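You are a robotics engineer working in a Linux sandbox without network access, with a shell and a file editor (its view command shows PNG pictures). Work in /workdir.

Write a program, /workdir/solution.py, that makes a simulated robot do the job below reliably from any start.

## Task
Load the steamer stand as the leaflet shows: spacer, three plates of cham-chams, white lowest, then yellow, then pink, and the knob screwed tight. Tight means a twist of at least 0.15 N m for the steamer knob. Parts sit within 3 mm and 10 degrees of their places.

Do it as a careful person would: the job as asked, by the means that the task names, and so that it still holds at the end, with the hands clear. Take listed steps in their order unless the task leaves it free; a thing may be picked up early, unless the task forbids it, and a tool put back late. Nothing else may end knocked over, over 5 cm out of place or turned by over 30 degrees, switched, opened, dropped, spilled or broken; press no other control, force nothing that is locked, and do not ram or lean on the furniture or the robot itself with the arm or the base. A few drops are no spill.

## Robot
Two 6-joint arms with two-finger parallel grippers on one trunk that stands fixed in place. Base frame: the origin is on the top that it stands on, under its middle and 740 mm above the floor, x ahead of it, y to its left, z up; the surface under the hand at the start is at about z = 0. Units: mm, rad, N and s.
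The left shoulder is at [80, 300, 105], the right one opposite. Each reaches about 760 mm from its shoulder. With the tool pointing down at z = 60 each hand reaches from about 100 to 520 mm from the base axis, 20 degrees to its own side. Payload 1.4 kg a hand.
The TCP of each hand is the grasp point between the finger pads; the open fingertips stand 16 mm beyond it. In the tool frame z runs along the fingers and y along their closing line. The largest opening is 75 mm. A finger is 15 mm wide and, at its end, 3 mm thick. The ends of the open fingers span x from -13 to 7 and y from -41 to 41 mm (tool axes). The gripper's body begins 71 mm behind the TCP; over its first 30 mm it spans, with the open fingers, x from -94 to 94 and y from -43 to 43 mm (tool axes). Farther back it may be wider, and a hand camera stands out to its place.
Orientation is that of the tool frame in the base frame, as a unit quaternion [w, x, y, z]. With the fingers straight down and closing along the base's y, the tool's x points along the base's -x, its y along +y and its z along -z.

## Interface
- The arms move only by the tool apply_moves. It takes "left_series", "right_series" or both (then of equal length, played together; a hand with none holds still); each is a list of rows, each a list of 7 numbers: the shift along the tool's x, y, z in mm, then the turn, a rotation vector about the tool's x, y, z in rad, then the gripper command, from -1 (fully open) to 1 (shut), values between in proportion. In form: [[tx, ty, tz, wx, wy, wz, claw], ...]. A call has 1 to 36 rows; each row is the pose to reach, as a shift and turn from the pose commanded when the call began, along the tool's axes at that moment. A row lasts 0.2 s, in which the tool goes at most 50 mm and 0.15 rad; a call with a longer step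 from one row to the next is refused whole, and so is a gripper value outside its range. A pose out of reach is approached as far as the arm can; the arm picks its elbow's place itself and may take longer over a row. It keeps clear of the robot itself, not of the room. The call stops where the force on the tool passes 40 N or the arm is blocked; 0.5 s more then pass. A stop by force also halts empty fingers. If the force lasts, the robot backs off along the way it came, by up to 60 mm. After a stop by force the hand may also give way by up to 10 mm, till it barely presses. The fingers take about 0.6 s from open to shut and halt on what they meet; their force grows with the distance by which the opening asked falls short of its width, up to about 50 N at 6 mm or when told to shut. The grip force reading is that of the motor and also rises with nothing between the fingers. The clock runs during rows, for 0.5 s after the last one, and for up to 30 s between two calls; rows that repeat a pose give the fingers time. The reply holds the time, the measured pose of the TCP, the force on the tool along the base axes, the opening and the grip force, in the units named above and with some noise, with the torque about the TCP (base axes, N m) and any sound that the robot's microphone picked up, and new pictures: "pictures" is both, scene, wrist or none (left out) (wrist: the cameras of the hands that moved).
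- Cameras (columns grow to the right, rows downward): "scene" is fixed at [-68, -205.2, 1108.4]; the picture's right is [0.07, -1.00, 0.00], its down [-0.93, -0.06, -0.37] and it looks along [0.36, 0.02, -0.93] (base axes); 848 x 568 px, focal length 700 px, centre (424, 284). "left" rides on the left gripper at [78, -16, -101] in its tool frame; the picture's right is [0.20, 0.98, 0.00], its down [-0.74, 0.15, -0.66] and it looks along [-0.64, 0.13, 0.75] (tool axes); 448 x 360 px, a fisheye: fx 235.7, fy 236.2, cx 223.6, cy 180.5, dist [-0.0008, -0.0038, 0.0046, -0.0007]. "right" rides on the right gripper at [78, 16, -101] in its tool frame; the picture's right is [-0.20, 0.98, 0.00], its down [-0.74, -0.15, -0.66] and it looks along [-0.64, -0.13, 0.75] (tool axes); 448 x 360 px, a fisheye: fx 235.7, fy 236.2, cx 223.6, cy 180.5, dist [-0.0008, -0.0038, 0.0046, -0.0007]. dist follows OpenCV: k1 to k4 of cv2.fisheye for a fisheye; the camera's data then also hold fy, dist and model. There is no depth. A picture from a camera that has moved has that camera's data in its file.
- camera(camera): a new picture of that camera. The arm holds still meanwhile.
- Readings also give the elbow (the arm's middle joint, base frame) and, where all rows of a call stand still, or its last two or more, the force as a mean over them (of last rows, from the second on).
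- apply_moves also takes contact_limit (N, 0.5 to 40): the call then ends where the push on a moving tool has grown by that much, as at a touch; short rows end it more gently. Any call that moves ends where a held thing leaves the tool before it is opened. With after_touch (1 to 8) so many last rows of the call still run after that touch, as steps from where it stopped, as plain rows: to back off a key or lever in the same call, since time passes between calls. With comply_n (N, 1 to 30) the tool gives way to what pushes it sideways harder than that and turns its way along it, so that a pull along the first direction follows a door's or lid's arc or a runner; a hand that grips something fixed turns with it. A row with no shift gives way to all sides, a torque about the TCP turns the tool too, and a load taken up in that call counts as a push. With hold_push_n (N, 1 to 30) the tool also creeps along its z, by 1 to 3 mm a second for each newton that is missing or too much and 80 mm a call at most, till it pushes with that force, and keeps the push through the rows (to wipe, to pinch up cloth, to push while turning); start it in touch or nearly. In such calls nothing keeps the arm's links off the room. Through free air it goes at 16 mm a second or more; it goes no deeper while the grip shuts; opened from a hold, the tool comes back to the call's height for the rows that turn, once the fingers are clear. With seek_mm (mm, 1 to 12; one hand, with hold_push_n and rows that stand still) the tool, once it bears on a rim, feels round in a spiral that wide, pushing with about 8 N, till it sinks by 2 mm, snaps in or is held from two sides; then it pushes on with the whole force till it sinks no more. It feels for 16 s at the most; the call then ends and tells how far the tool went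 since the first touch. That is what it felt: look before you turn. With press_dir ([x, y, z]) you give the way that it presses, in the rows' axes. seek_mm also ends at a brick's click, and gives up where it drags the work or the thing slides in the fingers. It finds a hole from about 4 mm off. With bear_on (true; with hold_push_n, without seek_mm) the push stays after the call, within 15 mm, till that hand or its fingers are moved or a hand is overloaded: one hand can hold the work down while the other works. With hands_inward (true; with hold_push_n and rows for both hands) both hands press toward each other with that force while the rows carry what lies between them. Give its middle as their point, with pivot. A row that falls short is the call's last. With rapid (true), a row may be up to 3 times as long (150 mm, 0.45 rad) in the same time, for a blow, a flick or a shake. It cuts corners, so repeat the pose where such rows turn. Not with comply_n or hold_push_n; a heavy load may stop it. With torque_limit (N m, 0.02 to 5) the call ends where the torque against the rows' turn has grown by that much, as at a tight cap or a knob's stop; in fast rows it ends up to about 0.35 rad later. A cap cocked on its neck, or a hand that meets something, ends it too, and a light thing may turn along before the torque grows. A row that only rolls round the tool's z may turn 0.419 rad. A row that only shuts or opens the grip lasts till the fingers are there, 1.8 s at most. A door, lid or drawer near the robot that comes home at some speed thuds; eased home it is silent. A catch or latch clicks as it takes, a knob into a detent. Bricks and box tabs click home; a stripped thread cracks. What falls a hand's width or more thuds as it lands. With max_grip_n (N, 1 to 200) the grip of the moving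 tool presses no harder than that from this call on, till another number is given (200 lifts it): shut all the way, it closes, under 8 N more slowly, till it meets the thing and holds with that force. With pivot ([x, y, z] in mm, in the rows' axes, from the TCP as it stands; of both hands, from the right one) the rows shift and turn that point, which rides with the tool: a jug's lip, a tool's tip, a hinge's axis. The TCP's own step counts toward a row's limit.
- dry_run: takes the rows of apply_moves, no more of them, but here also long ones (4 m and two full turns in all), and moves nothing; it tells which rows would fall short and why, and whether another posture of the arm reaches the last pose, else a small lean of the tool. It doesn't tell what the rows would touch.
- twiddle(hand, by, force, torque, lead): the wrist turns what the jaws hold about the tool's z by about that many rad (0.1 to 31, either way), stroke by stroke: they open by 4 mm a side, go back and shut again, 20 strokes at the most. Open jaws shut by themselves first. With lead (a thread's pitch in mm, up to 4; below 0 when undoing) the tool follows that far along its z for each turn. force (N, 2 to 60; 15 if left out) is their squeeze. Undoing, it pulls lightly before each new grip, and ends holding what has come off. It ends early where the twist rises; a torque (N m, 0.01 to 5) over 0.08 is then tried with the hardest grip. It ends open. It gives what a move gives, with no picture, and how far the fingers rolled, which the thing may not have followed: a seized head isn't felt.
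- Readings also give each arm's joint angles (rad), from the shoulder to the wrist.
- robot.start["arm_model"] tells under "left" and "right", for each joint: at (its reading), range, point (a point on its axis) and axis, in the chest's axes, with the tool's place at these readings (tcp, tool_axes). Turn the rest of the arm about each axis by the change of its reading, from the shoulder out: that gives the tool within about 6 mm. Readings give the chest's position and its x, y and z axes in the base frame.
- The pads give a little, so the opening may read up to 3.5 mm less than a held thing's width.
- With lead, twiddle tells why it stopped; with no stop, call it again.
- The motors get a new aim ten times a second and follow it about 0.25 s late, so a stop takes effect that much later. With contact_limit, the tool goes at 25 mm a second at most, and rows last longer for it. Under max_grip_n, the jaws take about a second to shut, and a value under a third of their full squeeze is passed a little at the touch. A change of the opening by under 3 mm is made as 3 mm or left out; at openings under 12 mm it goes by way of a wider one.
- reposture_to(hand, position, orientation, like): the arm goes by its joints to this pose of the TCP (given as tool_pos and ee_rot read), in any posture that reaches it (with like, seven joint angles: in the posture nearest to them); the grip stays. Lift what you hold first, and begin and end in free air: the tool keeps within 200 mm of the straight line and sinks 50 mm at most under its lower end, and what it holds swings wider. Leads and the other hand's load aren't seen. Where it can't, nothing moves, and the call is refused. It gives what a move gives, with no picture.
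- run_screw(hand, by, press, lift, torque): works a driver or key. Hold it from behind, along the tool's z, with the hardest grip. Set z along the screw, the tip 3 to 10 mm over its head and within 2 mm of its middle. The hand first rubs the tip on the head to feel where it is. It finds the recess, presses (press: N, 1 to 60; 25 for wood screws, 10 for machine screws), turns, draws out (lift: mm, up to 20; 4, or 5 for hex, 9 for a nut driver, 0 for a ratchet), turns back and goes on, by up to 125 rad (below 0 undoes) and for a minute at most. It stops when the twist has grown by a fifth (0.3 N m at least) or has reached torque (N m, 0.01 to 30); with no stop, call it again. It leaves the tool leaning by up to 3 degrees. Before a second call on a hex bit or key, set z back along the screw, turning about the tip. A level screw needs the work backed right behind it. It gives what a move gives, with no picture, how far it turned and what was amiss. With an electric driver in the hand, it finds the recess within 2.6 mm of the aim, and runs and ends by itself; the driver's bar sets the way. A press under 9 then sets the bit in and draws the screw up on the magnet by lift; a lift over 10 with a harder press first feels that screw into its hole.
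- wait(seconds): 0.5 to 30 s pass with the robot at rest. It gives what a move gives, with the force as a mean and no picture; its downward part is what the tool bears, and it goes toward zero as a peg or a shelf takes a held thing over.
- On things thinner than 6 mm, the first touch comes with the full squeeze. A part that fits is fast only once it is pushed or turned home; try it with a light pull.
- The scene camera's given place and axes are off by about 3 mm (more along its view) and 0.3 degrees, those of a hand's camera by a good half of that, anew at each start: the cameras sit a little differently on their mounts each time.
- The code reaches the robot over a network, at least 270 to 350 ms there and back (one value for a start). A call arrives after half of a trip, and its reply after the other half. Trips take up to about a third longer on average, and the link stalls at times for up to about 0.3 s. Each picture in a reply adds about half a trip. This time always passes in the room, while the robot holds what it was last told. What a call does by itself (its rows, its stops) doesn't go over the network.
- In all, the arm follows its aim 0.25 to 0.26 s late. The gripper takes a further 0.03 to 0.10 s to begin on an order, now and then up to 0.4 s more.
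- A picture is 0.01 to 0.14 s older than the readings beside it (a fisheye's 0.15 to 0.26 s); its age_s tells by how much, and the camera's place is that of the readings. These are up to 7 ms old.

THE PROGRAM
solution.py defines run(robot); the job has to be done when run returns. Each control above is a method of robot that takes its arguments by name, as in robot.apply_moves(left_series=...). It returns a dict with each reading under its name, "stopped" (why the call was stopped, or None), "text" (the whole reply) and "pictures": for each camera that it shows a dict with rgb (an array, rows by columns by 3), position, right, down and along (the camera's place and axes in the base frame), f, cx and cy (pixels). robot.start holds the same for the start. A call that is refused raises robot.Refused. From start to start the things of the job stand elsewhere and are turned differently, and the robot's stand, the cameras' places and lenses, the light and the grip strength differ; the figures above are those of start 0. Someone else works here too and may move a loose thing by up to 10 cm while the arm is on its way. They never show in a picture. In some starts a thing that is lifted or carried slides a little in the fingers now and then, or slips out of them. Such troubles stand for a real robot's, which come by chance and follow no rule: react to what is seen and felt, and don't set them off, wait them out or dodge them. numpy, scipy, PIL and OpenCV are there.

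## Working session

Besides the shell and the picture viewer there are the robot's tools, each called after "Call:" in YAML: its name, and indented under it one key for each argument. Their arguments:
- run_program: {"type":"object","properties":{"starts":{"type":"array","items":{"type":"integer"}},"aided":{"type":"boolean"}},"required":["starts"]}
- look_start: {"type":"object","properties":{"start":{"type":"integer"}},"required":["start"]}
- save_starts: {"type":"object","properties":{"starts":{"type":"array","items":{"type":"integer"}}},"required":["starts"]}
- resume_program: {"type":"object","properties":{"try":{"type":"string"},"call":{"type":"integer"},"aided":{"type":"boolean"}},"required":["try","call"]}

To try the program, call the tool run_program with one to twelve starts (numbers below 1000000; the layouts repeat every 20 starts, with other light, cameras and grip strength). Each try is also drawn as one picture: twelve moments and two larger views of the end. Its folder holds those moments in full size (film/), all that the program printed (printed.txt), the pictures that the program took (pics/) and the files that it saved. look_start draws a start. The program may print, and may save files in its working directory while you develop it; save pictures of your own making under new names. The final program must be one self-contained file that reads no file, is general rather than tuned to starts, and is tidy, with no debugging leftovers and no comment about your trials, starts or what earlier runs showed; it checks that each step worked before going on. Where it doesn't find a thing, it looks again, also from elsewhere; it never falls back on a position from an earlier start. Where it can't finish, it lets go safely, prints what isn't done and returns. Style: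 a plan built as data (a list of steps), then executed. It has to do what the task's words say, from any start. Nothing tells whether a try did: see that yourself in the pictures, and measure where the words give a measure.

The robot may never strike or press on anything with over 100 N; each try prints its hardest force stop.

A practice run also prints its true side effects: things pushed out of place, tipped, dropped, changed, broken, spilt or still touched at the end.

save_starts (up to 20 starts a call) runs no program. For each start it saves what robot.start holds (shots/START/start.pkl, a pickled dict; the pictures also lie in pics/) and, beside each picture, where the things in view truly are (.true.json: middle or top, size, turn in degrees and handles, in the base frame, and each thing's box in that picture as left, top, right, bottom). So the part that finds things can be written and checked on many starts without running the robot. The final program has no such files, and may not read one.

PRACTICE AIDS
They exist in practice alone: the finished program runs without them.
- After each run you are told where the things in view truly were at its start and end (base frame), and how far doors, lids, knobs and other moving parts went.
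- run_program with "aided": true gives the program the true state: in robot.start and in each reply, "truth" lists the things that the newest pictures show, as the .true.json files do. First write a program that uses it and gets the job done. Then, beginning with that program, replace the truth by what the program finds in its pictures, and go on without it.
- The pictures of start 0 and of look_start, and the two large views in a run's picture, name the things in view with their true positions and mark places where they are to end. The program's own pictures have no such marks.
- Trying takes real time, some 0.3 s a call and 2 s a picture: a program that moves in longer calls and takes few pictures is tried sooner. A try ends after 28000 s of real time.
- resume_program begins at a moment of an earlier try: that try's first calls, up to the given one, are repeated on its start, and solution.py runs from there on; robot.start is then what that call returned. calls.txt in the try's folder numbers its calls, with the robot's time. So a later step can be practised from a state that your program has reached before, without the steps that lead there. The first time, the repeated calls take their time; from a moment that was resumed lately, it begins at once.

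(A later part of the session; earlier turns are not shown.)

```bash
cd /workdir/dev; cat src/i_job.py
```

```text
# ---------------------------------------------------------------- handling things

SQUEEZE = {"sweet": 4.4, "spacer": 30, "plate": 200, "knob": 30}
IN_HAND = {"sweet": loose(2, 2, 0.15, 0.2), "spacer": loose(1, 2, 0.04), "plate": loose(4, 4, 0.1), "knob": loose(1, 2, 0.04)}
PECKS = np.vstack([np.zeros(3), circle(1.8, 0, 6)[0], circle(3.6, 0, 10)[0]])
FLAT_WIDTH = 23.1
THREAD_START, PITCH = 161.0, 1.0
RUNNING_PUSH, TIGHTENING_PUSH, SEATING_TORQUE = 3.0, 14.0, 0.2


class Hands(Scout):
    """Picks things up and sets them down."""

    def __init__(self, room, eyes):
        super().__init__(room, eyes)
        self.planner = Planner(room, self)

    def glide(self, arm, T, step=8.0):
        if not arm.slide(T, step):
            raise Setback(f"the {arm.side} hand was held up")

    def come_down(self, arm, T):
        self.glide(arm, backed_off(T, 8))
        arm.slide(T, 3, backed_off(T, 8))
        return arm.settle(T, 0.65, 4)

    def take(self, move):
        """Look at the thing once more from just above, grip it and lift it."""
        arm, thing = move.arm, move.thing
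        planned, roll, colour = thing.T, thing.roll, thing.colour
        self.use(arm)
        arm.width = LOOKING
        if thing not in self.look_from(arm, backed_off(planned @ move.grasp, RISE)).seen:
            self.find_again(arm, thing)
            arm.travel(backed_off(planned @ move.grasp, RISE))
        turn = wrap(yaw_of(thing.T) - yaw_of(planned), math.pi if thing.kind == "sweet" else QUARTER)
        turn *= thing.kind in ("sweet", "plate")
        if (gap(thing.at, planned[:3, 3]) > 6 or abs(turn) > rad(15) or thing.colour != colour
                or (thing.roll != roll and thing.roll_is_sure)):
            raise Setback(f"the {thing} lies otherwise than thought")
        T = upright(thing.at, yaw_of(planned) + turn) @ move.grasp
        arm.grip(move.opening)
        if norm(self.come_down(arm, T)) > 4:
            raise Setback(f"the hand cannot get down to the {thing}")
        opening = arm.grip(0, SQUEEZE[thing.kind], 8)
        if not move.width - 7 < opening < move.width + 4:
            self.let_go(arm, move.opening)
            raise Setback(f"the grip on the {thing} failed")
        if thing.kind == "sweet" and move.width == 2 * SWEET_HALVES[1] and not move.relay and opening < FLAT_WIDTH:
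            thing.votes[0] = thing.votes.max() - 50
            self.let_go(arm, move.opening)
            raise Setback(f"the {thing} lies on its side")
        arm.held, arm.hold = thing, inverse(arm.T) @ thing.T
        arm.hold[1, 3] = 0.0
        thing.mark, thing.seats = None, []
        self.glide(arm, backed_off(T, RISE))

    def find_again(self, arm, thing):
        """Make sure of a thing that the last picture should have shown."""
        for view in self.tour(arm, thing.at, 3, [thing], until=lambda view: thing in view.seen or thing not in self.room.things):
            if thing in view.seen:
                return
        self.forget(thing)
        raise Setback(f"the {thing} is not where it was")

    def forget(self, thing):
        """It will be sought again, first round where it was."""
        self.room.things, self.last_seen = [t for t in self.room.things if t is not thing], thing.at

    def inspect(self, arm):
        """Measure how the held thing sits in the fingers."""
        view, thing = self.eyes.look(arm), arm.held
        if arm.opening < GRASPS[thing.kind].width - 8:
            raise Setback(f"the {thing} is no longer in the hand")
        clear = view if thing.kind == "plate" else view.unmasked().without([self.room.one("stand")], thing.at)
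        if fit := FITS[thing.kind](clear, view.tool @ arm.hold, IN_HAND[thing.kind]):
            arm.hold = inverse(view.tool) @ fit.T
        return view

    def let_go(self, arm, opening):
        arm.grip(opening, 200, 3)
        arm.held = None
        arm.slide(backed_off(arm.T, 20), 6)

    def set_down(self, move, goal_in):
        """Lower the held thing to the pose that goal_in(view) gives, let go of it and look at it."""
        arm, thing = move.arm, move.thing
        arm.travel(backed_off(move.goal @ move.grasp, RISE + 2))
        goal, level = goal_in(self.inspect(arm))
        T = goal @ inverse(arm.hold)
        if thing.kind == "sweet":
            got = goal @ move.grasp @ arm.hold
            T = upright(goal[:3, 3], wrap(yaw_of(goal) - yaw_of(got), math.pi)) @ shifted(goal @ move.grasp, -got[:3, 3])
            T = shifted(T, max(15 * abs(got[2, 0]), 6 * thing.askew) * UP)
        T = landing(T, move.width, level)
        self.come_down(arm, T)
        self.let_go(arm, move.width + LETTING_GO)
        return T

    def put_aside(self, move):
        arm, thing, spot = move.arm, move.thing, move.goal[:3, 3]
        lies_flat = FLAT_WIDTH < arm.opening < 30
        T = self.set_down(move, lambda view: (move.goal, BOARD_TOP * (self.room.off_board(spot) < 0)))
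        thing.votes = 25.0 * (ROLLS == 0) * lies_flat
        self.room.put(thing, upright(spot, yaw_of(move.goal)))
        arm.width = LOOKING
        self.glide(arm, backed_off(T, RISE))
        self.eyes.look(arm)

    def shift(self, thing):
        """Move a thing to an open spot."""
        if not (move := self.planner.relay(thing)):
            raise Setback(f"no way to take hold of the {thing}")
        self.take(move)
        self.put_aside(move)

    def free_up(self, things):
        """Move a neighbour away from things that cannot be taken. Without one, they may have been mistaken."""
        for thing in things:
            for other in sorted(self.room.loose(), key=lambda other: other.distance(thing.at[None])[0]):
                if other is not thing and other.distance(thing.at[None])[0] < 60 and (move := self.planner.relay(other)):
                    self.take(move)
                    return self.put_aside(move)
        self.forget(things[0])
        raise Setback(f"no way to take hold of the {things[0]}")

    def choose(self, candidates, goals, onward):
        """A move that takes one of candidates() straight to a goal; stops on the way are made first."""
        for _ in range(8):
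            self.search(self.last_seen)
            things, costs = candidates(), {arm: onward(arm) for arm in self.arms}
            if not (move := self.planner.best(things, goals, costs)):
                self.free_up(things)
            elif move.thing.kind == "sweet" and not move.thing.askew and self.make_sure_of_roll(move.thing):
                self.last_seen = move.thing.at
            elif move.relay:
                self.take(move)
                self.put_aside(move)
            else:
                return move
        raise Setback("no move was found")

    def recover(self):
        """Bring the hands into the clear, put down what they hold and find what is lost."""
        for arm in self.room.arms:
            thing = arm.held
            if thing and arm.grip(0, rows=3) < GRASPS[thing.kind].width - 8:
                thing.T, arm.held = arm.T, None
                self.forget(thing)
            if not arm.held:
                arm.grip(max(arm.opening, 34), 200)
            for _ in range(12):
                above = backed_off(arm.T, 15)
                if arm.travel_clearance(arm.q)[0] > 2 or arm.leeway(arm.reach(above)) < 0 or not arm.slide(above):
                    break
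            if arm.held:
                self.put_aside(self.planner.rid(arm))
        self.search(self.last_seen)
        for thing in self.room.loose("sweet"):
            if thing.plate:
                self.shift(thing)


class Job(Hands):
    """The steps of the leaflet. Each goes on from where an earlier attempt left off."""

    def survey(self):
        for arm in self.room.arms:
            if arm.T[2, 3] < 200:
                arm.slide(pose([*arm.T[:2, 3], 215], hand_axes(0, rad(30))), 15)
        self.find_discs()
        self.find_small_things()
        self.eyes.anywhere = True

    @property
    def stand(self):
        return self.room.one("stand")

    def sight_stack(self, arm):
        """Measure the stand, or the plate on top of it, with this arm's camera."""
        target = self.room.top or self.stand
        stack = [thing for thing in self.room.things if thing.stacked] + [self.stand]
        for count in (2, 3):
            views = self.tour(arm, target.at + 20 * UP, count, stack, (190, 230, 280))
            if target not in self.room.things:
                break
            if sum(target in view.seen for view in views) >= count - 1:
                return
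        raise Setback(f"the {target} is not where it was")

    def make_room(self):
        """Move away what the plates on the stand would cover or cut off."""
        for thing in self.room.loose():
            if thing.kind != "plate" and thing in self.room.things and self.planner.cut_off(thing):
                self.shift(thing)

    def bring_to_rod(self, kind):
        """Take a part and enter the stud in its bore. Returns the arm, and the tool's pose for a height and turn."""
        planner = self.planner

        def candidates():
            return [thing for thing in self.room.loose(kind) if planner.shaded(thing)] or self.room.loose(kind)

        goals = self.stand.T @ upright(ON_THE_ROD * UP, QUARTER * np.arange(4))
        move = self.choose(candidates, goals, lambda arm: planner.onto_rod(arm, goals, kind))
        arm = move.arm
        if kind == "plate":
            self.sight_stack(arm)
        self.take(move)
        if kind != "plate":
            self.sight_stack(arm)
        yaw = yaw_of(move.goal) + wrap(yaw_of(self.stand.T) - yaw_of(move.goal), QUARTER)
        arm.travel(upright([*self.stand.at[:2], OVER_THE_ROD], yaw) @ move.grasp)
        self.inspect(arm)
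        if kind != "plate":
            yaw = yaw_of(arm.T @ arm.hold)
        for peck in PECKS:
            def at(height, turn=0.0, place=self.stand.at + peck):
                return upright([*place[:2], height], yaw + turn) @ inverse(arm.hold)

            self.glide(arm, at(STUD_TOP + 3), 4)
            arm.settle(at(STUD_TOP + 3), 0.5, 6)
            arm.slide(at(STUD_TOP - 11), 2, at(STUD_TOP + 3))
            if self.height(arm) < STUD_TOP - 3:
                return arm, at
        raise Setback(f"the {kind} does not go on the rod")

    @staticmethod
    def height(arm):
        return (arm.T @ arm.hold)[2, 3]

    def thread(self, kind, count):
        """Slide a spacer or plate down the square rod, turning it until its bore fits."""
        room = self.room
        while len(room.stacked(kind)) < count:
            arm, at = self.bring_to_rod(kind)
            thing, last = arm.held, at(STUD_TOP - 11)
            low, high = swing(arm, at(ROD_TOP), rad(52), arm.opening, [thing])
            sweep = [np.arange(0, end, np.copysign(0.14, end))[1:] for end in sorted((low, high), key=abs) if end]
            for turn in [0, *(rad([6, -6, 12, -12]) if kind == "plate" else []), *np.concatenate([[], *sweep])]:
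                arm.slide(at(ROD_TOP - 12, turn), 3, last)
                last = at(ROD_TOP - 12, turn)
                if self.height(arm) < ROD_TOP - 4:
                    break
            else:
                raise Setback(f"the {kind} does not slide down the rod")
            heights = np.arange(ROD_TOP - 12, room.next_seat, -2.0)
            free = arm.clearance(arm.reach(np.array([at(z, turn) for z in heights])), arm.opening + LETTING_GO,
                                 room.stacked("plate"))
            lowest = heights[max(np.argmax(np.r_[free < 1, True]) - 1, 0)]
            arm.slide(at(lowest, turn), 6, last)
            if self.height(arm) > lowest + 6:
                raise Setback(f"the {kind} sticks on the rod")
            self.stand.mark = Landmark(upright(self.stand.at, yaw_of(arm.T @ arm.hold)))
            self.stand.T = self.stand.mark.T
            room.stack(thing, pose(room.next_seat * UP))
            self.let_go(arm, arm.opening + LETTING_GO + 4)
            self.glide(arm, at(OVER_THE_ROD - 20, turn))
            arm.width = LOOKING
            self.sight_stack(arm)

    def sits_well(self, thing):
        """Whether a cham-cham has been seen to lie true in a pocket of the top plate."""
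        off = inverse(self.room.top.seat @ POCKETS) @ thing.seat
        return thing.seats and ((norm(off[:, :2, 3], axis=1) < 2.4) & (np.abs(wrap(yaw_of(off), math.pi)) < rad(7))).any()

    def check_seat(self, thing):
        """One that does not sit well, seen from several sides, counts as loose again."""
        for arm in sorted(self.arms, key=lambda arm: arm.parked):
            if not (self.sits_well(thing) or len(thing.seats) >= 3):
                self.tour(arm, thing.at, 4, [thing], (190, 230), until=lambda view: self.sits_well(thing) or len(thing.seats) >= 3)
        if not self.sits_well(thing):
            self.room.put(thing, thing.T, self.room.top)
            if not thing.seats:
                self.forget(thing)
            raise Setback(f"a {thing} does not sit in its pocket")

    def fill(self, colour):
        """Lay the four cham-chams of a colour in the top plate's pockets."""
        room, top = self.room, self.room.top
        while True:
            laid = room.stacked("sweet", colour)
            for thing in laid:
                self.check_seat(thing)
            if len(laid) == len(POCKETS):
                return
            empty = np.array([P for P in POCKETS if all(gap((top.T @ P)[:3, 3], other.at) > 20 for other in laid)])
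            pockets = np.concatenate([empty, empty @ upright((0, 0, 0), math.pi)])
            move = self.choose(lambda: room.loose("sweet", colour), top.T @ pockets,
                               lambda arm: self.planner.into_pockets(arm, top.T @ pockets))
            pocket = inverse(top.T) @ move.goal
            self.take(move)

            def goal_in(view):
                plate = view.place(top) if top in view.seen else top.T
                return plate @ pocket, plate[2, 3] + PLATE_TOP

            T = self.set_down(move, goal_in)
            room.stack(move.thing, top.seat @ pocket)
            move.arm.width = LOOKING
            self.glide(move.arm, backed_off(T, RISE))
            self.eyes.look(move.arm)

    def start_knob(self):
        """Set the knob on the stud."""
        if not self.room.stacked("knob"):
            arm, at = self.bring_to_rod("knob")
            self.room.stack(arm.held, pose(THREAD_START * UP))
            self.let_go(arm, KNOB_OPENING)
            self.glide(arm, at(OVER_THE_ROD + 10))

    def screw(self):
        """Turn the knob down stroke by stroke. It is tight once the stand, pressed to the table, turns along."""
        knob = self.room.one("knob")
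        arm, grasp, low, high = self.planner.strokes(knob)
        self.sight_stack(arm)
        yaw = yaw_of(grasp)

        def at(turn):
            return upright(knob.at, turn) @ grasp

        def twist(end, push, **limit):
            start = wrap(yaw_of(arm.T) - yaw)
            turns = np.r_[[start] * 3, start + (end - start) * eased(2 + int(abs(end - start) / 0.09)), [end] * 3]
            ramp = np.minimum(np.arange(1, len(turns) + 1), np.arange(len(turns))[::-1]) / 3
            return arm.send(arm.reach(at(turns)), push * np.minimum(ramp, 1), **limit)

        arm.width = KNOB_OPENING
        arm.travel(backed_off(at(high), RISE))
        self.come_down(arm, at(high))
        for _ in range(60):
            before, near_the_end = yaw_of(self.stand.T), knob.seat[2, 3] < self.room.next_seat + 1.2
            if arm.grip(0, 50, 4) < 26:
                raise Setback("the knob is not on the stud")
            if not near_the_end:
                twist(low, RUNNING_PUSH)
            elif not twist(low, TIGHTENING_PUSH, torque_limit=SEATING_TORQUE):
                twist(max(wrap(yaw_of(arm.T) - yaw) - rad(30), low), TIGHTENING_PUSH)
            sunk = PITCH * (high - wrap(yaw_of(arm.T) - yaw)) / (2 * math.pi)
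            self.room.stack(knob, pose(max(knob.seat[2, 3] - sunk, self.room.next_seat) * UP))
            arm.grip(KNOB_OPENING, 200, 3)
            twist(high, 0)
            self.eyes.look(arm)
            if abs(wrap(yaw_of(self.stand.T) - before, QUARTER)) > rad(9):
                if near_the_end:
                    return self.glide(arm, backed_off(arm.T, RISE))
                self.room.stack(knob, pose(self.room.next_seat * UP))
            arm.settle(at(high), 0.8, 2)
        raise Stuck("the knob does not get tight")

    def clear_hands(self):
        for arm in self.room.arms:
            arm.width = WIDEST
            arm.park()
```

```bash
cd /workdir/dev; cat src/f_find.py src/g_survey.py
```

```text
# ---------------------------------------------------------------- finding things and keeping track of them

COLOURS = ("white", "yellow", "pink")
WANTED = {("stand", None): 1, ("plate", None): 3, ("spacer", None): 1, ("knob", None): 1} | {
    ("sweet", colour): 4 for colour in COLOURS}
DISCS = {"plate": (PLATE_RIM, PLATE_TOP), "stand": BASE_FACE}


def disc(radius):
    n = int(radius)
    return (np.hypot(*np.mgrid[-n:n + 1, -n:n + 1]) <= radius).astype("uint8")


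class TopView:
    """A picture redrawn on a level at some height."""

    CELL = 3.0

    def __init__(self, view, height):
        steps = np.arange(-450, 451, self.CELL)
        self.view, self.spots = view, grid(steps, steps, [height]).reshape(len(steps), -1, 3) + view.at * (1, 1, 0)
        self.uv, seen = view.overhead(self.spots, 28)
        self.seen = seen.astype("float32")

    def mean(self, image, inner, outer):
        """Round each spot, the image's mean between two radii, and the share of that ring which shows."""
        ring = disc(outer / self.CELL).astype("float32")
        ring *= np.hypot(*(np.indices(ring.shape) - len(ring) // 2)) >= inner / self.CELL
        total, shown = (cv2.filter2D(layer, -1, ring / ring.sum(), borderType=cv2.BORDER_CONSTANT)
                        for layer in (self.view.pick(image, self.uv) * self.seen, self.seen))
        return total / np.maximum(shown, 1e-3), shown

    def blobs(self, image, inner, ring, shown, least):
        """Spots round which the image is higher within `inner` than on the ring, the plainest first."""
        (within, shown_within), (around, shown_around) = self.mean(image, 0, inner), self.mean(image, *ring)
        score = (within - around) * (shown_within > shown) * (shown_around > 0.7 * shown)
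        peaks = (score > least) & (score == ndimage.maximum_filter(score, int(2 * ring[0] / self.CELL)))
        return self.spots[peaks][np.argsort(-score[peaks])]


def likely_spots(view, kind):
    """Where the picture may show a thing of that kind."""
    if kind in DISCS:
        radius = DISCS[kind][0]
        return TopView(view, 9).blobs(1 - view.table, radius - 7, (radius + 8, radius + 18), 0.55, 0.55)[:4]
    if kind == "sweet":
        return TopView(view, 14).blobs(view.logs[..., 0], 9, (26, 34), 0.8, 0.2)[:20]
    return TopView(view, 14).blobs(1 - view.table, 7, (30, 38), 0.8, 0.35)[:10]


def fit_lying(view, thing, doubt):
    """A resting cham-cham, tried in each way that it can lie; the picture votes on them."""
    if thing.plate:
        return fit_on_plate(view, thing.T, loose(doubt, 2, 0.2, 0.3), thing.plate.T)
    if thing.askew:
        return fit_sweet(view, thing.T, loose(doubt, 2, 0.3, 0.3))
    T, fits = thing.T, {}
    for k in np.argsort(-thing.votes, kind="stable")[:1 if thing.votes.max() - np.sort(thing.votes)[-2] > 40 else 4]:
        middle = view.on_level(view.project(T[:3, 3]), thing.bed + ROLL_HEIGHTS[k])
        guess = pose(middle, spin(2, yaw_of(T)) @ spin(0, ROLLS[k]))
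        if fit := fit_sweet(view, guess, loose(2, 1, 0.02, 0.2) if fits else loose(doubt, 1, 0.02, 0.3)):
            fits[k], T = fit, fit.T
    if not fits:
        return None
    best = max(fits.values(), key=lambda fit: fit.score)
    if best.score > 28 and thing.votes.max() - np.sort(thing.votes)[-2] <= 40:
        thing.votes += [max(fits[k].score - best.score, -20) if k in fits else -20 for k in range(len(ROLLS))]
    best.T = upright(best.at, yaw_of(best.T))
    return best


class Eyes:
    """Keeps the room up to date with what the hands' cameras show."""

    def __init__(self, room):
        self.room, self.calibration = room, Calibration(room.arms)
        self.practice = dict.fromkeys(room.arms, 0)
        self.sought, self.hunches, self.anywhere = list(DISCS), [], False

    def doubt(self, arm):
        """How far from its known place a thing may show in this arm's pictures."""
        return 7 + 40 / (1 + self.practice[arm])**1.5

    def missing(self):
        return [wanted for wanted, count in WANTED.items()
                if len(self.room.all(*wanted)) < count and wanted[0] in self.sought]

    def look(self, arm):
        view = arm.look()
        self.follow(view, self.room.things)
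        self.discover(view)
        if self.anywhere and any(kind == "sweet" for kind, _ in self.missing()):
            self.discover_on_plates(view)
        self.push_wall(view)
        return view

    def refresh(self, view):
        self.calibration.solve()
        view.update()
        for thing in self.room.things:
            if thing.mark:
                thing.T = thing.mark.T
                self.room.lay(thing)
        if stand := self.room.one("stand"):
            for thing in self.room.things:
                if thing.stacked:
                    thing.T = stand.T @ thing.seat

    def sightings_of(self, mark):
        return [sighting for sighting in self.calibration.sightings if sighting.mark is mark]

    def follow(self, view, things):
        """Measure anew those of the things that the picture should show, and forget any that has gone."""
        top = self.room.top
        for thing in [t for t in things if t is top or (t.mark and not (top and t.kind == "stand"))]:
            far, large = norm(view.at - thing.at), thing.kind in DISCS
            known = len(self.sightings_of(thing.mark))
            if far > (300 if thing is top else 460 if large else 380 if known < 6 else 230):
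                continue
            points = thing.parts()[0]
            clear = view.without([t for t in self.room.things if t is not thing], points.mean(0))
            uv, shown = clear.overhead(points, 18)
            if shown.mean() < (0.4 if large else 0.7):
                continue
            if fit := self.measure(clear, thing, self.doubt(view.arm) + (15 if large else 4) * (known == 1)):
                self.record(view, thing, fit)
            elif thing.mark and far < 330 and shown.mean() > 0.85:
                if view.pick(view.table, uv.mean(0) + 0.7 * (uv - uv.mean(0))).mean() > (0.3 if large else 0.9):
                    self.room.things.remove(thing)
        self.refresh(view)
        if top in view.seen:
            self.follow_in_pockets(view)

    def follow_in_pockets(self, view):
        """Measure the cham-chams in the top plate against that plate."""
        room, frame = self.room, view.place(self.room.top) @ inverse(self.room.top.seat)
        for thing in [thing for thing in room.stacked("sweet") if thing.at[2] > room.top.at[2]]:
            guess, clear = frame @ thing.seat, view.without([t for t in room.things if t is not thing], thing.at)
            if norm(view.at - thing.at) < 280 and clear.overhead(carry(guess, CLOUDS["sweet"]), 30)[1].mean() > 0.7:
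                if fit := fit_on_plate(clear, guess, loose(4, 0.4, 0.03, 0.2), view.place(room.top)):
                    thing.seats.append(inverse(frame) @ fit.T)
                    x, y, turn = np.median([[*seat[:2, 3], wrap(yaw_of(seat) - yaw_of(thing.seat))] for seat in thing.seats[-3:]], 0)
                    room.stack(thing, upright((x, y, thing.seat[2, 3]), yaw_of(thing.seat) + turn))

    @staticmethod
    def measure(view, thing, doubt):
        if thing.kind == "sweet":
            return fit_lying(view, thing, doubt)
        stray = loose(doubt, doubt, doubt / 400 + 0.02 * thing.stacked) if thing.kind in DISCS else loose(doubt, 1, 0.02)
        return FITS[thing.kind](view, thing.T, stray)

    def record(self, view, thing, fit):
        """Pass a sighting on to the calibration. Of a small thing only the direction counts."""
        owner, height, spread, T = thing, 0.0, fit.spread.copy(), fit.T
        far, sight = norm(fit.at - view.at), unit(fit.at - view.at)
        off = norm(np.cross(fit.at - thing.at, sight))
        moved = off > 4 + far / 80
        if thing.stacked:
            owner, height = self.room.one("stand"), thing.seat[2, 3]
            if abs(fit.at[2] - height) > 2 + self.doubt(view.arm) / 4:
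                return
            turn = wrap(yaw_of(T) - yaw_of(thing.T), QUARTER)
            turn *= abs(turn) > math.sqrt(spread[5, 5])
            T, moved = upright(fit.at, yaw_of(thing.T) + turn), off > 1 + far / 250 or abs(turn) > rad(1)
            spread = np.diag(np.r_[spread.diagonal()[:3] + (0.1, 0.1, 0.3), 1, 1, min(spread[5, 5], 1) + rad(0.3)**2])
        elif thing.kind not in DISCS:
            spread = np.diag([*[(0.4 + far / 300)**2] * 3, 9, 9, spread[5, 5] + (far / 5000)**2])
            spread[:3, :3] += 900 * np.outer(sight, sight)
        if moved and self.doubt(view.arm) < 10 and len(self.sightings_of(owner.mark)) > (not thing.stacked):
            owner.mark = Landmark(T if thing.stacked else pose(fit.at, owner.T[:3, :3]), owner.mark.height, owner.mark.doubt)
        if thing.kind == "sweet" and not thing.plate:
            thing.hues.append(hue_of(view, T))
            thing.colour = colour_of(thing.hues)
        view.seen[thing] = inverse(view.T) @ T
        self.calibration.add(view, owner.mark, T, spread, height, math.pi if thing.kind == "sweet" else QUARTER)
        self.practice[view.arm] += thing.kind in DISCS

    def discover(self, view):
        """Look for what is missing. What isn't plain enough is kept as a hunch."""
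        room, doubt = self.room, self.doubt(view.arm)
        for kind in sorted({kind for kind, _ in self.missing()}, key=("plate", "stand", "sweet", "spacer", "knob").index):
            large, clear = kind in DISCS, view.without(room.things)
            for spot in likely_spots(clear, kind):
                if norm(view.at - spot) > (520 if large else 440) or not self.may_lie_at(kind, spot):
                    continue
                bed = BOARD_TOP * (room.off_board(spot) < 0)
                middle = view.on_level(view.project(spot), bed + (9 if large else 10 if kind == "sweet" else 15))
                guess = upright([*middle[:2], bed + 10 * (kind == "sweet")])
                fit = FITS[kind](view if large else clear, guess,
                                 loose(doubt, doubt, doubt / 400) if large else loose(7, 2, 0.03))
                if kind == "sweet" and not (fit and fit.plain):
                    leaning = fit_sweet(clear, guess, loose(7, 3, 0.3))
                    fit = leaning if leaning and leaning.met["outline"] >= 42 else fit
                if not fit or abs(fit.at[2] - guess[2, 3]) > doubt or not self.may_lie_at(kind, fit.at):
                    continue
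                if fit.plain:
                    self.adopt(view, kind, fit, guess[2, 3])
                else:
                    self.hunches.append(Thing(kind, fit.T))

    def discover_on_plates(self, view):
        """A cham-cham that was dropped or badly laid may lie on a plate."""
        clear = view.without(self.room.all("sweet"))
        for plate in [thing for thing in view.seen if thing.kind == "plate" and norm(view.at - thing.at) < 300]:
            for spot in TopView(clear, plate.at[2] + 18).blobs(view.warm, 9, (20, 28), 0.7, 0.25)[:8]:
                if 15 < gap(spot, plate.at) < PLATE_RIM and all(t.distance(spot) > 4 for t in self.room.all("sweet")):
                    fit = fit_on_plate(clear, upright(spot), loose(7, 3, 0.1), plate.T)
                    if fit and fit.share > 0.7:
                        self.adopt(view, "sweet", fit, fit.at[2], plate)

    def adopt(self, view, kind, fit, height, plate=None):
        thing = Thing(kind, fit.T, colour_of([hue_of(view, fit.T)]) if kind == "sweet" else None)
        if (kind, thing.colour) in self.missing():
            self.room.put(thing, upright([*fit.at[:2], height], yaw_of(fit.T)), plate)
            self.room.things.append(thing)
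            self.room.found_at += [fit.at] * (not plate)
            self.record(view, thing, fit)
            self.refresh(view)

    def may_lie_at(self, kind, point):
        """Whether the place is within reach and free of everything that is known."""
        room, point, size = self.room, point * (1, 1, 0), DISCS[kind][0] - 25 if kind in DISCS else 4
        return (min(gap(point, foot) for foot in FOOT.values()) < 780 and point[0] > 0
                and all(t.distance(point + 8 * UP) > size for t in room.things if t.kind != "board" and t.at[2] < 30)
                and (kind in DISCS or (room.to_cards[room.cells(point)] > 0 and room.heights[room.cells(point)] < 25)))

    def push_wall(self, view):
        """The wall on the left stands beyond the plates, and beyond the farthest bare table that has been seen."""
        edges = [self.room.left_wall] + [plate.at[1] + PLATE_RIM + 12 for plate in self.room.loose("plate")]
        if view.at[1] > self.room.left_wall - 400:
            top = TopView(view, 0)
            share, shown = top.mean(view.table, 0, 20)
            edges += list(top.spots[(share > 0.9) & (shown > 0.9), 1] + 18 - 1.5 * self.doubt(view.arm))
        self.room.left_wall = max(edges)

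    def chart(self, views):
        """Map what isn't bare table: the board, the upright cards and the low clutter."""
        room, cell, x = self.room, Room.CELL, Room.SPOTS[..., 0]
        votes, bare = np.zeros((2, *x.shape))
        for view in views:
            view.update()
            uv, shown = view.without(room.things).overhead(Room.SPOTS)
            votes, bare = votes + shown, bare + shown * view.pick(view.table, uv)
        covered = bare < 0.35 * votes
        room.things = [thing for thing in room.things if thing.kind != "board"]
        if (T := board_on(np.where(votes > 0, covered, 0.5))) is not None:
            room.things.append(Thing("board", T))
        covered &= (room.off_board(Room.SPOTS) > 10) & (Room.SPOTS[..., 1] < room.left_wall)
        cards = ndimage.binary_opening(covered & (x > Room.FAR), disc(20 / cell))
        room.to_cards = cell * (ndimage.distance_transform_edt(~cards) - ndimage.distance_transform_edt(cards))
        if not cards.any():
            room.to_cards = Room.FAR - x
        clutter = np.zeros(x.shape, "uint8")
        low = ndimage.binary_opening(covered & (x > 110) & (x <= Room.FAR), disc(1)).astype("uint8")
        for contour in cv2.findContours(low, cv2.RETR_EXTERNAL, cv2.CHAIN_APPROX_SIMPLE)[0]:
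            if cv2.contourArea(cv2.convexHull(contour)) * cell**2 > 5000:
                cv2.fillConvexPoly(clutter, cv2.convexHull(contour), 1)
        room.heights = clutter * np.minimum(8 + cell * ndimage.distance_transform_edt(clutter), Room.CLUTTER)


def board_on(covered):
    """The pose of the square board on a map of the table, if there is one."""
    covered, tries = blur(covered.astype("float32"), 1.0), []
    (inner, _), (outer, _) = (square(BOARD_HALF + d, 0, 15, 0.9) for d in (-4, 8))

    def score(T):
        within, around = (ndimage.map_coordinates(covered, np.moveaxis(
            (carry(T, ring) - Room.SPOTS[0, 0])[..., :2] / Room.CELL, -1, 0), order=1) for ring in (inner, outer))
        return (within - around).mean(-1)

    filled = ndimage.uniform_filter(covered, int(1.8 * BOARD_HALF / Room.CELL))[::2, ::2] > 0.8
    places = Room.SPOTS[::2, ::2][filled & (Room.SPOTS[::2, ::2, 0] < Room.FAR)]
    if not len(places):
        return None
    tries = [upright(places, yaw) for yaw in QUARTER_TURNS[::8]]
    best = max((T[score(T).argmax()] for T in tries), key=score)
    x, y, yaw = grid(np.arange(-6, 7), np.arange(-6, 7), rad(np.arange(-3, 3.1, 0.5))).T
    near = upright(best[:3, 3] + np.c_[x, y, 0 * x], yaw_of(best) + yaw)
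    return near[score(near).argmax()] if score(near).max() > 0.5 else None


# ---------------------------------------------------------------- looking round

def bearing(arm, point):
    return math.atan2(point[1] - FOOT[arm.side][1], point[0] - FOOT[arm.side][0])


def vantages(arm, point, distances, skip=()):
    """Clear poses that show `point` past the fingertips: also their joints, lines of sight and how good they are."""
    heading, tilt, distance = grid(rad(np.arange(-105, 106, 15)), rad(np.arange(-10, 51, 10)), distances).T
    axes, eye = hand_axes(heading + bearing(arm, point), tilt), arm.eye[:3, 3]
    sight = axes @ unit(80 * UP - eye)
    T = pose(point - sight * distance[:, None] - axes @ eye, axes)
    q = arm.reach(T)
    line = point - (sight * distance[:, None])[:, None] * np.linspace(0.2, 0.9, 24)[:, None]
    past = np.min([t.distance(line).min(1) for t in arm.room.things if t not in (*skip, arm.held)] + [0 * distance + 25], 0)
    good = (arm.leeway(q) > 0.02) & (arm.travel_clearance(q) > TRAVEL_GAP + 4) & (sight[:, 2] < -0.45) & (past > 8)
    worth = past / 25 - distance / 500 - 3 * np.maximum(sight[:, 2] + 0.7, 0)
    return T[good], q[good], sight[good], worth[good]


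def lookouts(arm):
    """Clear poses all over the arm's side of the table, and their joints."""
    swing, out, heading, tilt, height = grid(rad(np.arange(-100, 101, 20)), (190, 270, 350, 420),
                                             rad([-90, -45, 0, 45, 90]), rad([8, 20, 32]), (150, 205)).T
    T = pose(FOOT[arm.side] * (1, 1, 0) + out[:, None] * flat(swing) + np.outer(height, UP),
             hand_axes(swing + heading, tilt))
    q = arm.reach(T)
    good = (arm.leeway(q) > 0.02) & (arm.travel_clearance(q) > TRAVEL_GAP + 5)
    return T[good], q[good]


def coverage(arm, T, spots):
    """How well the camera shows each spot on the table, from 0 to 1, with the tool at T."""
    rays = carry(inverse(T), spots) - arm.eye[:3, 3]
    distance, height = norm(rays, axis=-1), (T @ arm.eye)[..., 2, 3:]
    ahead, aside = np.arctan2(-rays[..., 0], rays[..., 2]), np.abs(rays[..., 1]) / distance
    return np.clip((480 - distance) / 120, 0, 1) * (ahead > 0.03) * (ahead < 0.66) * (aside < 0.66) * (
        height > 0.55 * distance)


class Scout:
    """Takes the hands' cameras to where there is something to see."""

    SPOTS = grid(np.arange(50, 640, 25), np.arange(-750, 900, 25), [0])

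    def __init__(self, room, eyes):
        self.room, self.eyes, self.tried, self.last_seen = room, eyes, [], np.zeros(3)

    @property
    def arms(self):
        """The arms that have been calibrated."""
        return [arm for arm in self.room.arms if self.eyes.practice[arm] >= 2]

    def use(self, arm):
        for other in self.room.arms:
            if other is not arm:
                other.park()

    def look_from(self, arm, T):
        self.use(arm)
        arm.travel(T)
        return self.eyes.look(arm)

    def sweep(self, arms, interest, done, laps):
        """Look from one place after another, each the best for the spots not yet seen, until done()."""
        visited, views = [], []
        for _ in range(laps):
            unseen = interest * (np.min([gap(self.SPOTS, FOOT[arm.side]) for arm in arms], 0) < 720)
            while not done():
                if closer := self.follow_hunch(arms):
                    views += closer
                    continue
                offers = []
                for arm in arms:
                    T, q = lookouts(arm)
                    gain = coverage(arm, T, self.SPOTS) @ (unseen * (self.SPOTS[:, 1] < self.room.left_wall + 300))
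                    for earlier in visited:
                        gain *= norm(difference(T, earlier) * (1, 1, 1, 100, 100, 100), axis=1) > 75
                    worth = gain * (gain > 5) / (900 + norm((q - arm.q) * JOINT_REACH, axis=1) + 1200 * arm.parked)
                    offers += [(worth.max(), arm, T[worth.argmax()])] if worth.any() else []
                if not offers:
                    break
                _, arm, T = max(offers, key=lambda offer: offer[0])
                visited.append(T)
                try:
                    views.append(self.look_from(arm, T))
                    unseen = unseen * (1 - coverage(arm, T, self.SPOTS))
                except Setback:
                    continue
        return views

    def follow_hunch(self, arms):
        """Take a closer look at something that may be a missing thing."""
        while self.eyes.hunches:
            hunch = self.eyes.hunches.pop(0)
            if (any(kind == hunch.kind for kind, _ in self.eyes.missing()) and self.eyes.may_lie_at(hunch.kind, hunch.at)
                    and all(gap(hunch.at, at) > 40 for at in self.tried)):
                self.tried.append(hunch.at)
                for arm in sorted(arms, key=lambda arm: gap(hunch.at, FOOT[arm.side]) + 200 * arm.parked):
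                    if views := self.tour(arm, hunch.at * (1, 1, 0) + 12 * UP, 1):
                        return views
        return []

    def tour(self, arm, point, count, skip=(), distances=(200, 250, 300, 360), liking=None, until=None):
        """Look at a point from as many directions, as different as the arm can make them."""
        T, q, sight, worth = vantages(arm, point, distances, skip)
        worth, novelty, views = worth + (liking(sight) if liking else 0), np.full(len(T), 9.0), []
        for _ in range(min(count, len(T))):
            k = (worth + novelty - norm((q - arm.q) * JOINT_REACH, axis=1) / 3000).argmax()
            novelty = np.minimum(novelty, norm(sight - sight[k], axis=1) + 0.15 * norm(q - q[k], axis=1))
            try:
                views.append(self.look_from(arm, T[k]))
            except Setback:
                worth[k] = -99
            if until and views and until(views[-1]):
                break
        return views

    def find_discs(self):
        """Find the stand and the plates from high up, then calibrate each arm on them."""
        room = self.room
        self.views = self.sweep(room.arms, np.ones(len(self.SPOTS)), lambda: not self.eyes.missing(), 3)
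        self.require_all()
        room.heights = np.minimum(room.heights, Room.CLUTTER)
        for arm in room.arms:
            near = sorted(room.things, key=lambda thing: gap(thing.at, FOOT[arm.side]))
            for thing, count in zip(near, (2, 2) if gap(near[1].at, FOOT[arm.side]) < 600 else (3,)):
                self.views += self.tour(arm, thing.at, count, [thing])

    def find_small_things(self):
        """Look over the table round the stand, map it, and find everything else in those pictures."""
        eyes, stand = self.eyes, self.room.one("stand")
        near = (gap(self.SPOTS, stand.at) < 500) & (self.SPOTS[:, 1] < stand.at[1] + 250)
        self.views += self.sweep(self.arms, 1.0 * near, lambda: False, 1)
        views, eyes.sought = [view for view in self.views if view.arm in self.arms], list(FITS)
        eyes.chart(views)
        for view in views[::-1]:
            view.update()
            eyes.discover(view)
        for view in views:
            view.update()
            eyes.follow(view, [thing for thing in self.room.loose() if thing.kind != "plate" and thing not in view.seen])
        eyes.chart(views)
        self.search(stand.at)

    def search(self, near):
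        """Find whatever is missing, beginning round where it was last."""
        self.tried = []
        if self.eyes.missing():
            interest = 0.3 + 3 * (gap(self.SPOTS, near) < 150)
            self.sweep(self.arms, interest, lambda: not self.eyes.missing(), 3)
            self.require_all()

    def require_all(self):
        if missing := self.eyes.missing():
            raise Stuck("cannot find the " + ", ".join(str(Thing(kind, None, colour)) for kind, colour in missing))

    def make_sure_of_roll(self, thing):
        """Look at a cham-cham from the sides, from where its likeliest two rolls differ most in width."""
        def liking(sight):
            across = unit(np.cross(sight, thing.T[:3, 0])) @ thing.T[:3, :3]
            first, second = ((across @ spin(0, roll) @ CLOUDS["sweet"].T).max(1) for roll in ROLLS[np.argsort(-thing.votes)[:2]])
            return 0.6 * np.abs(first - second) - 1.5 * (sight @ thing.T[:3, 0])**2

        roll = thing.roll
        for turn in range(3):
            if thing.askew or thing.roll_is_sure or thing not in self.room.things:
                break
            arms = sorted(self.arms, key=lambda arm: gap(thing.at, FOOT[arm.side]) + 150 * arm.parked)
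            self.tour(arms[turn // 2 % len(arms)], thing.at, 1, [thing], (160, 200, 250), liking)
        return thing.roll != roll or thing.askew or thing not in self.room.things
```

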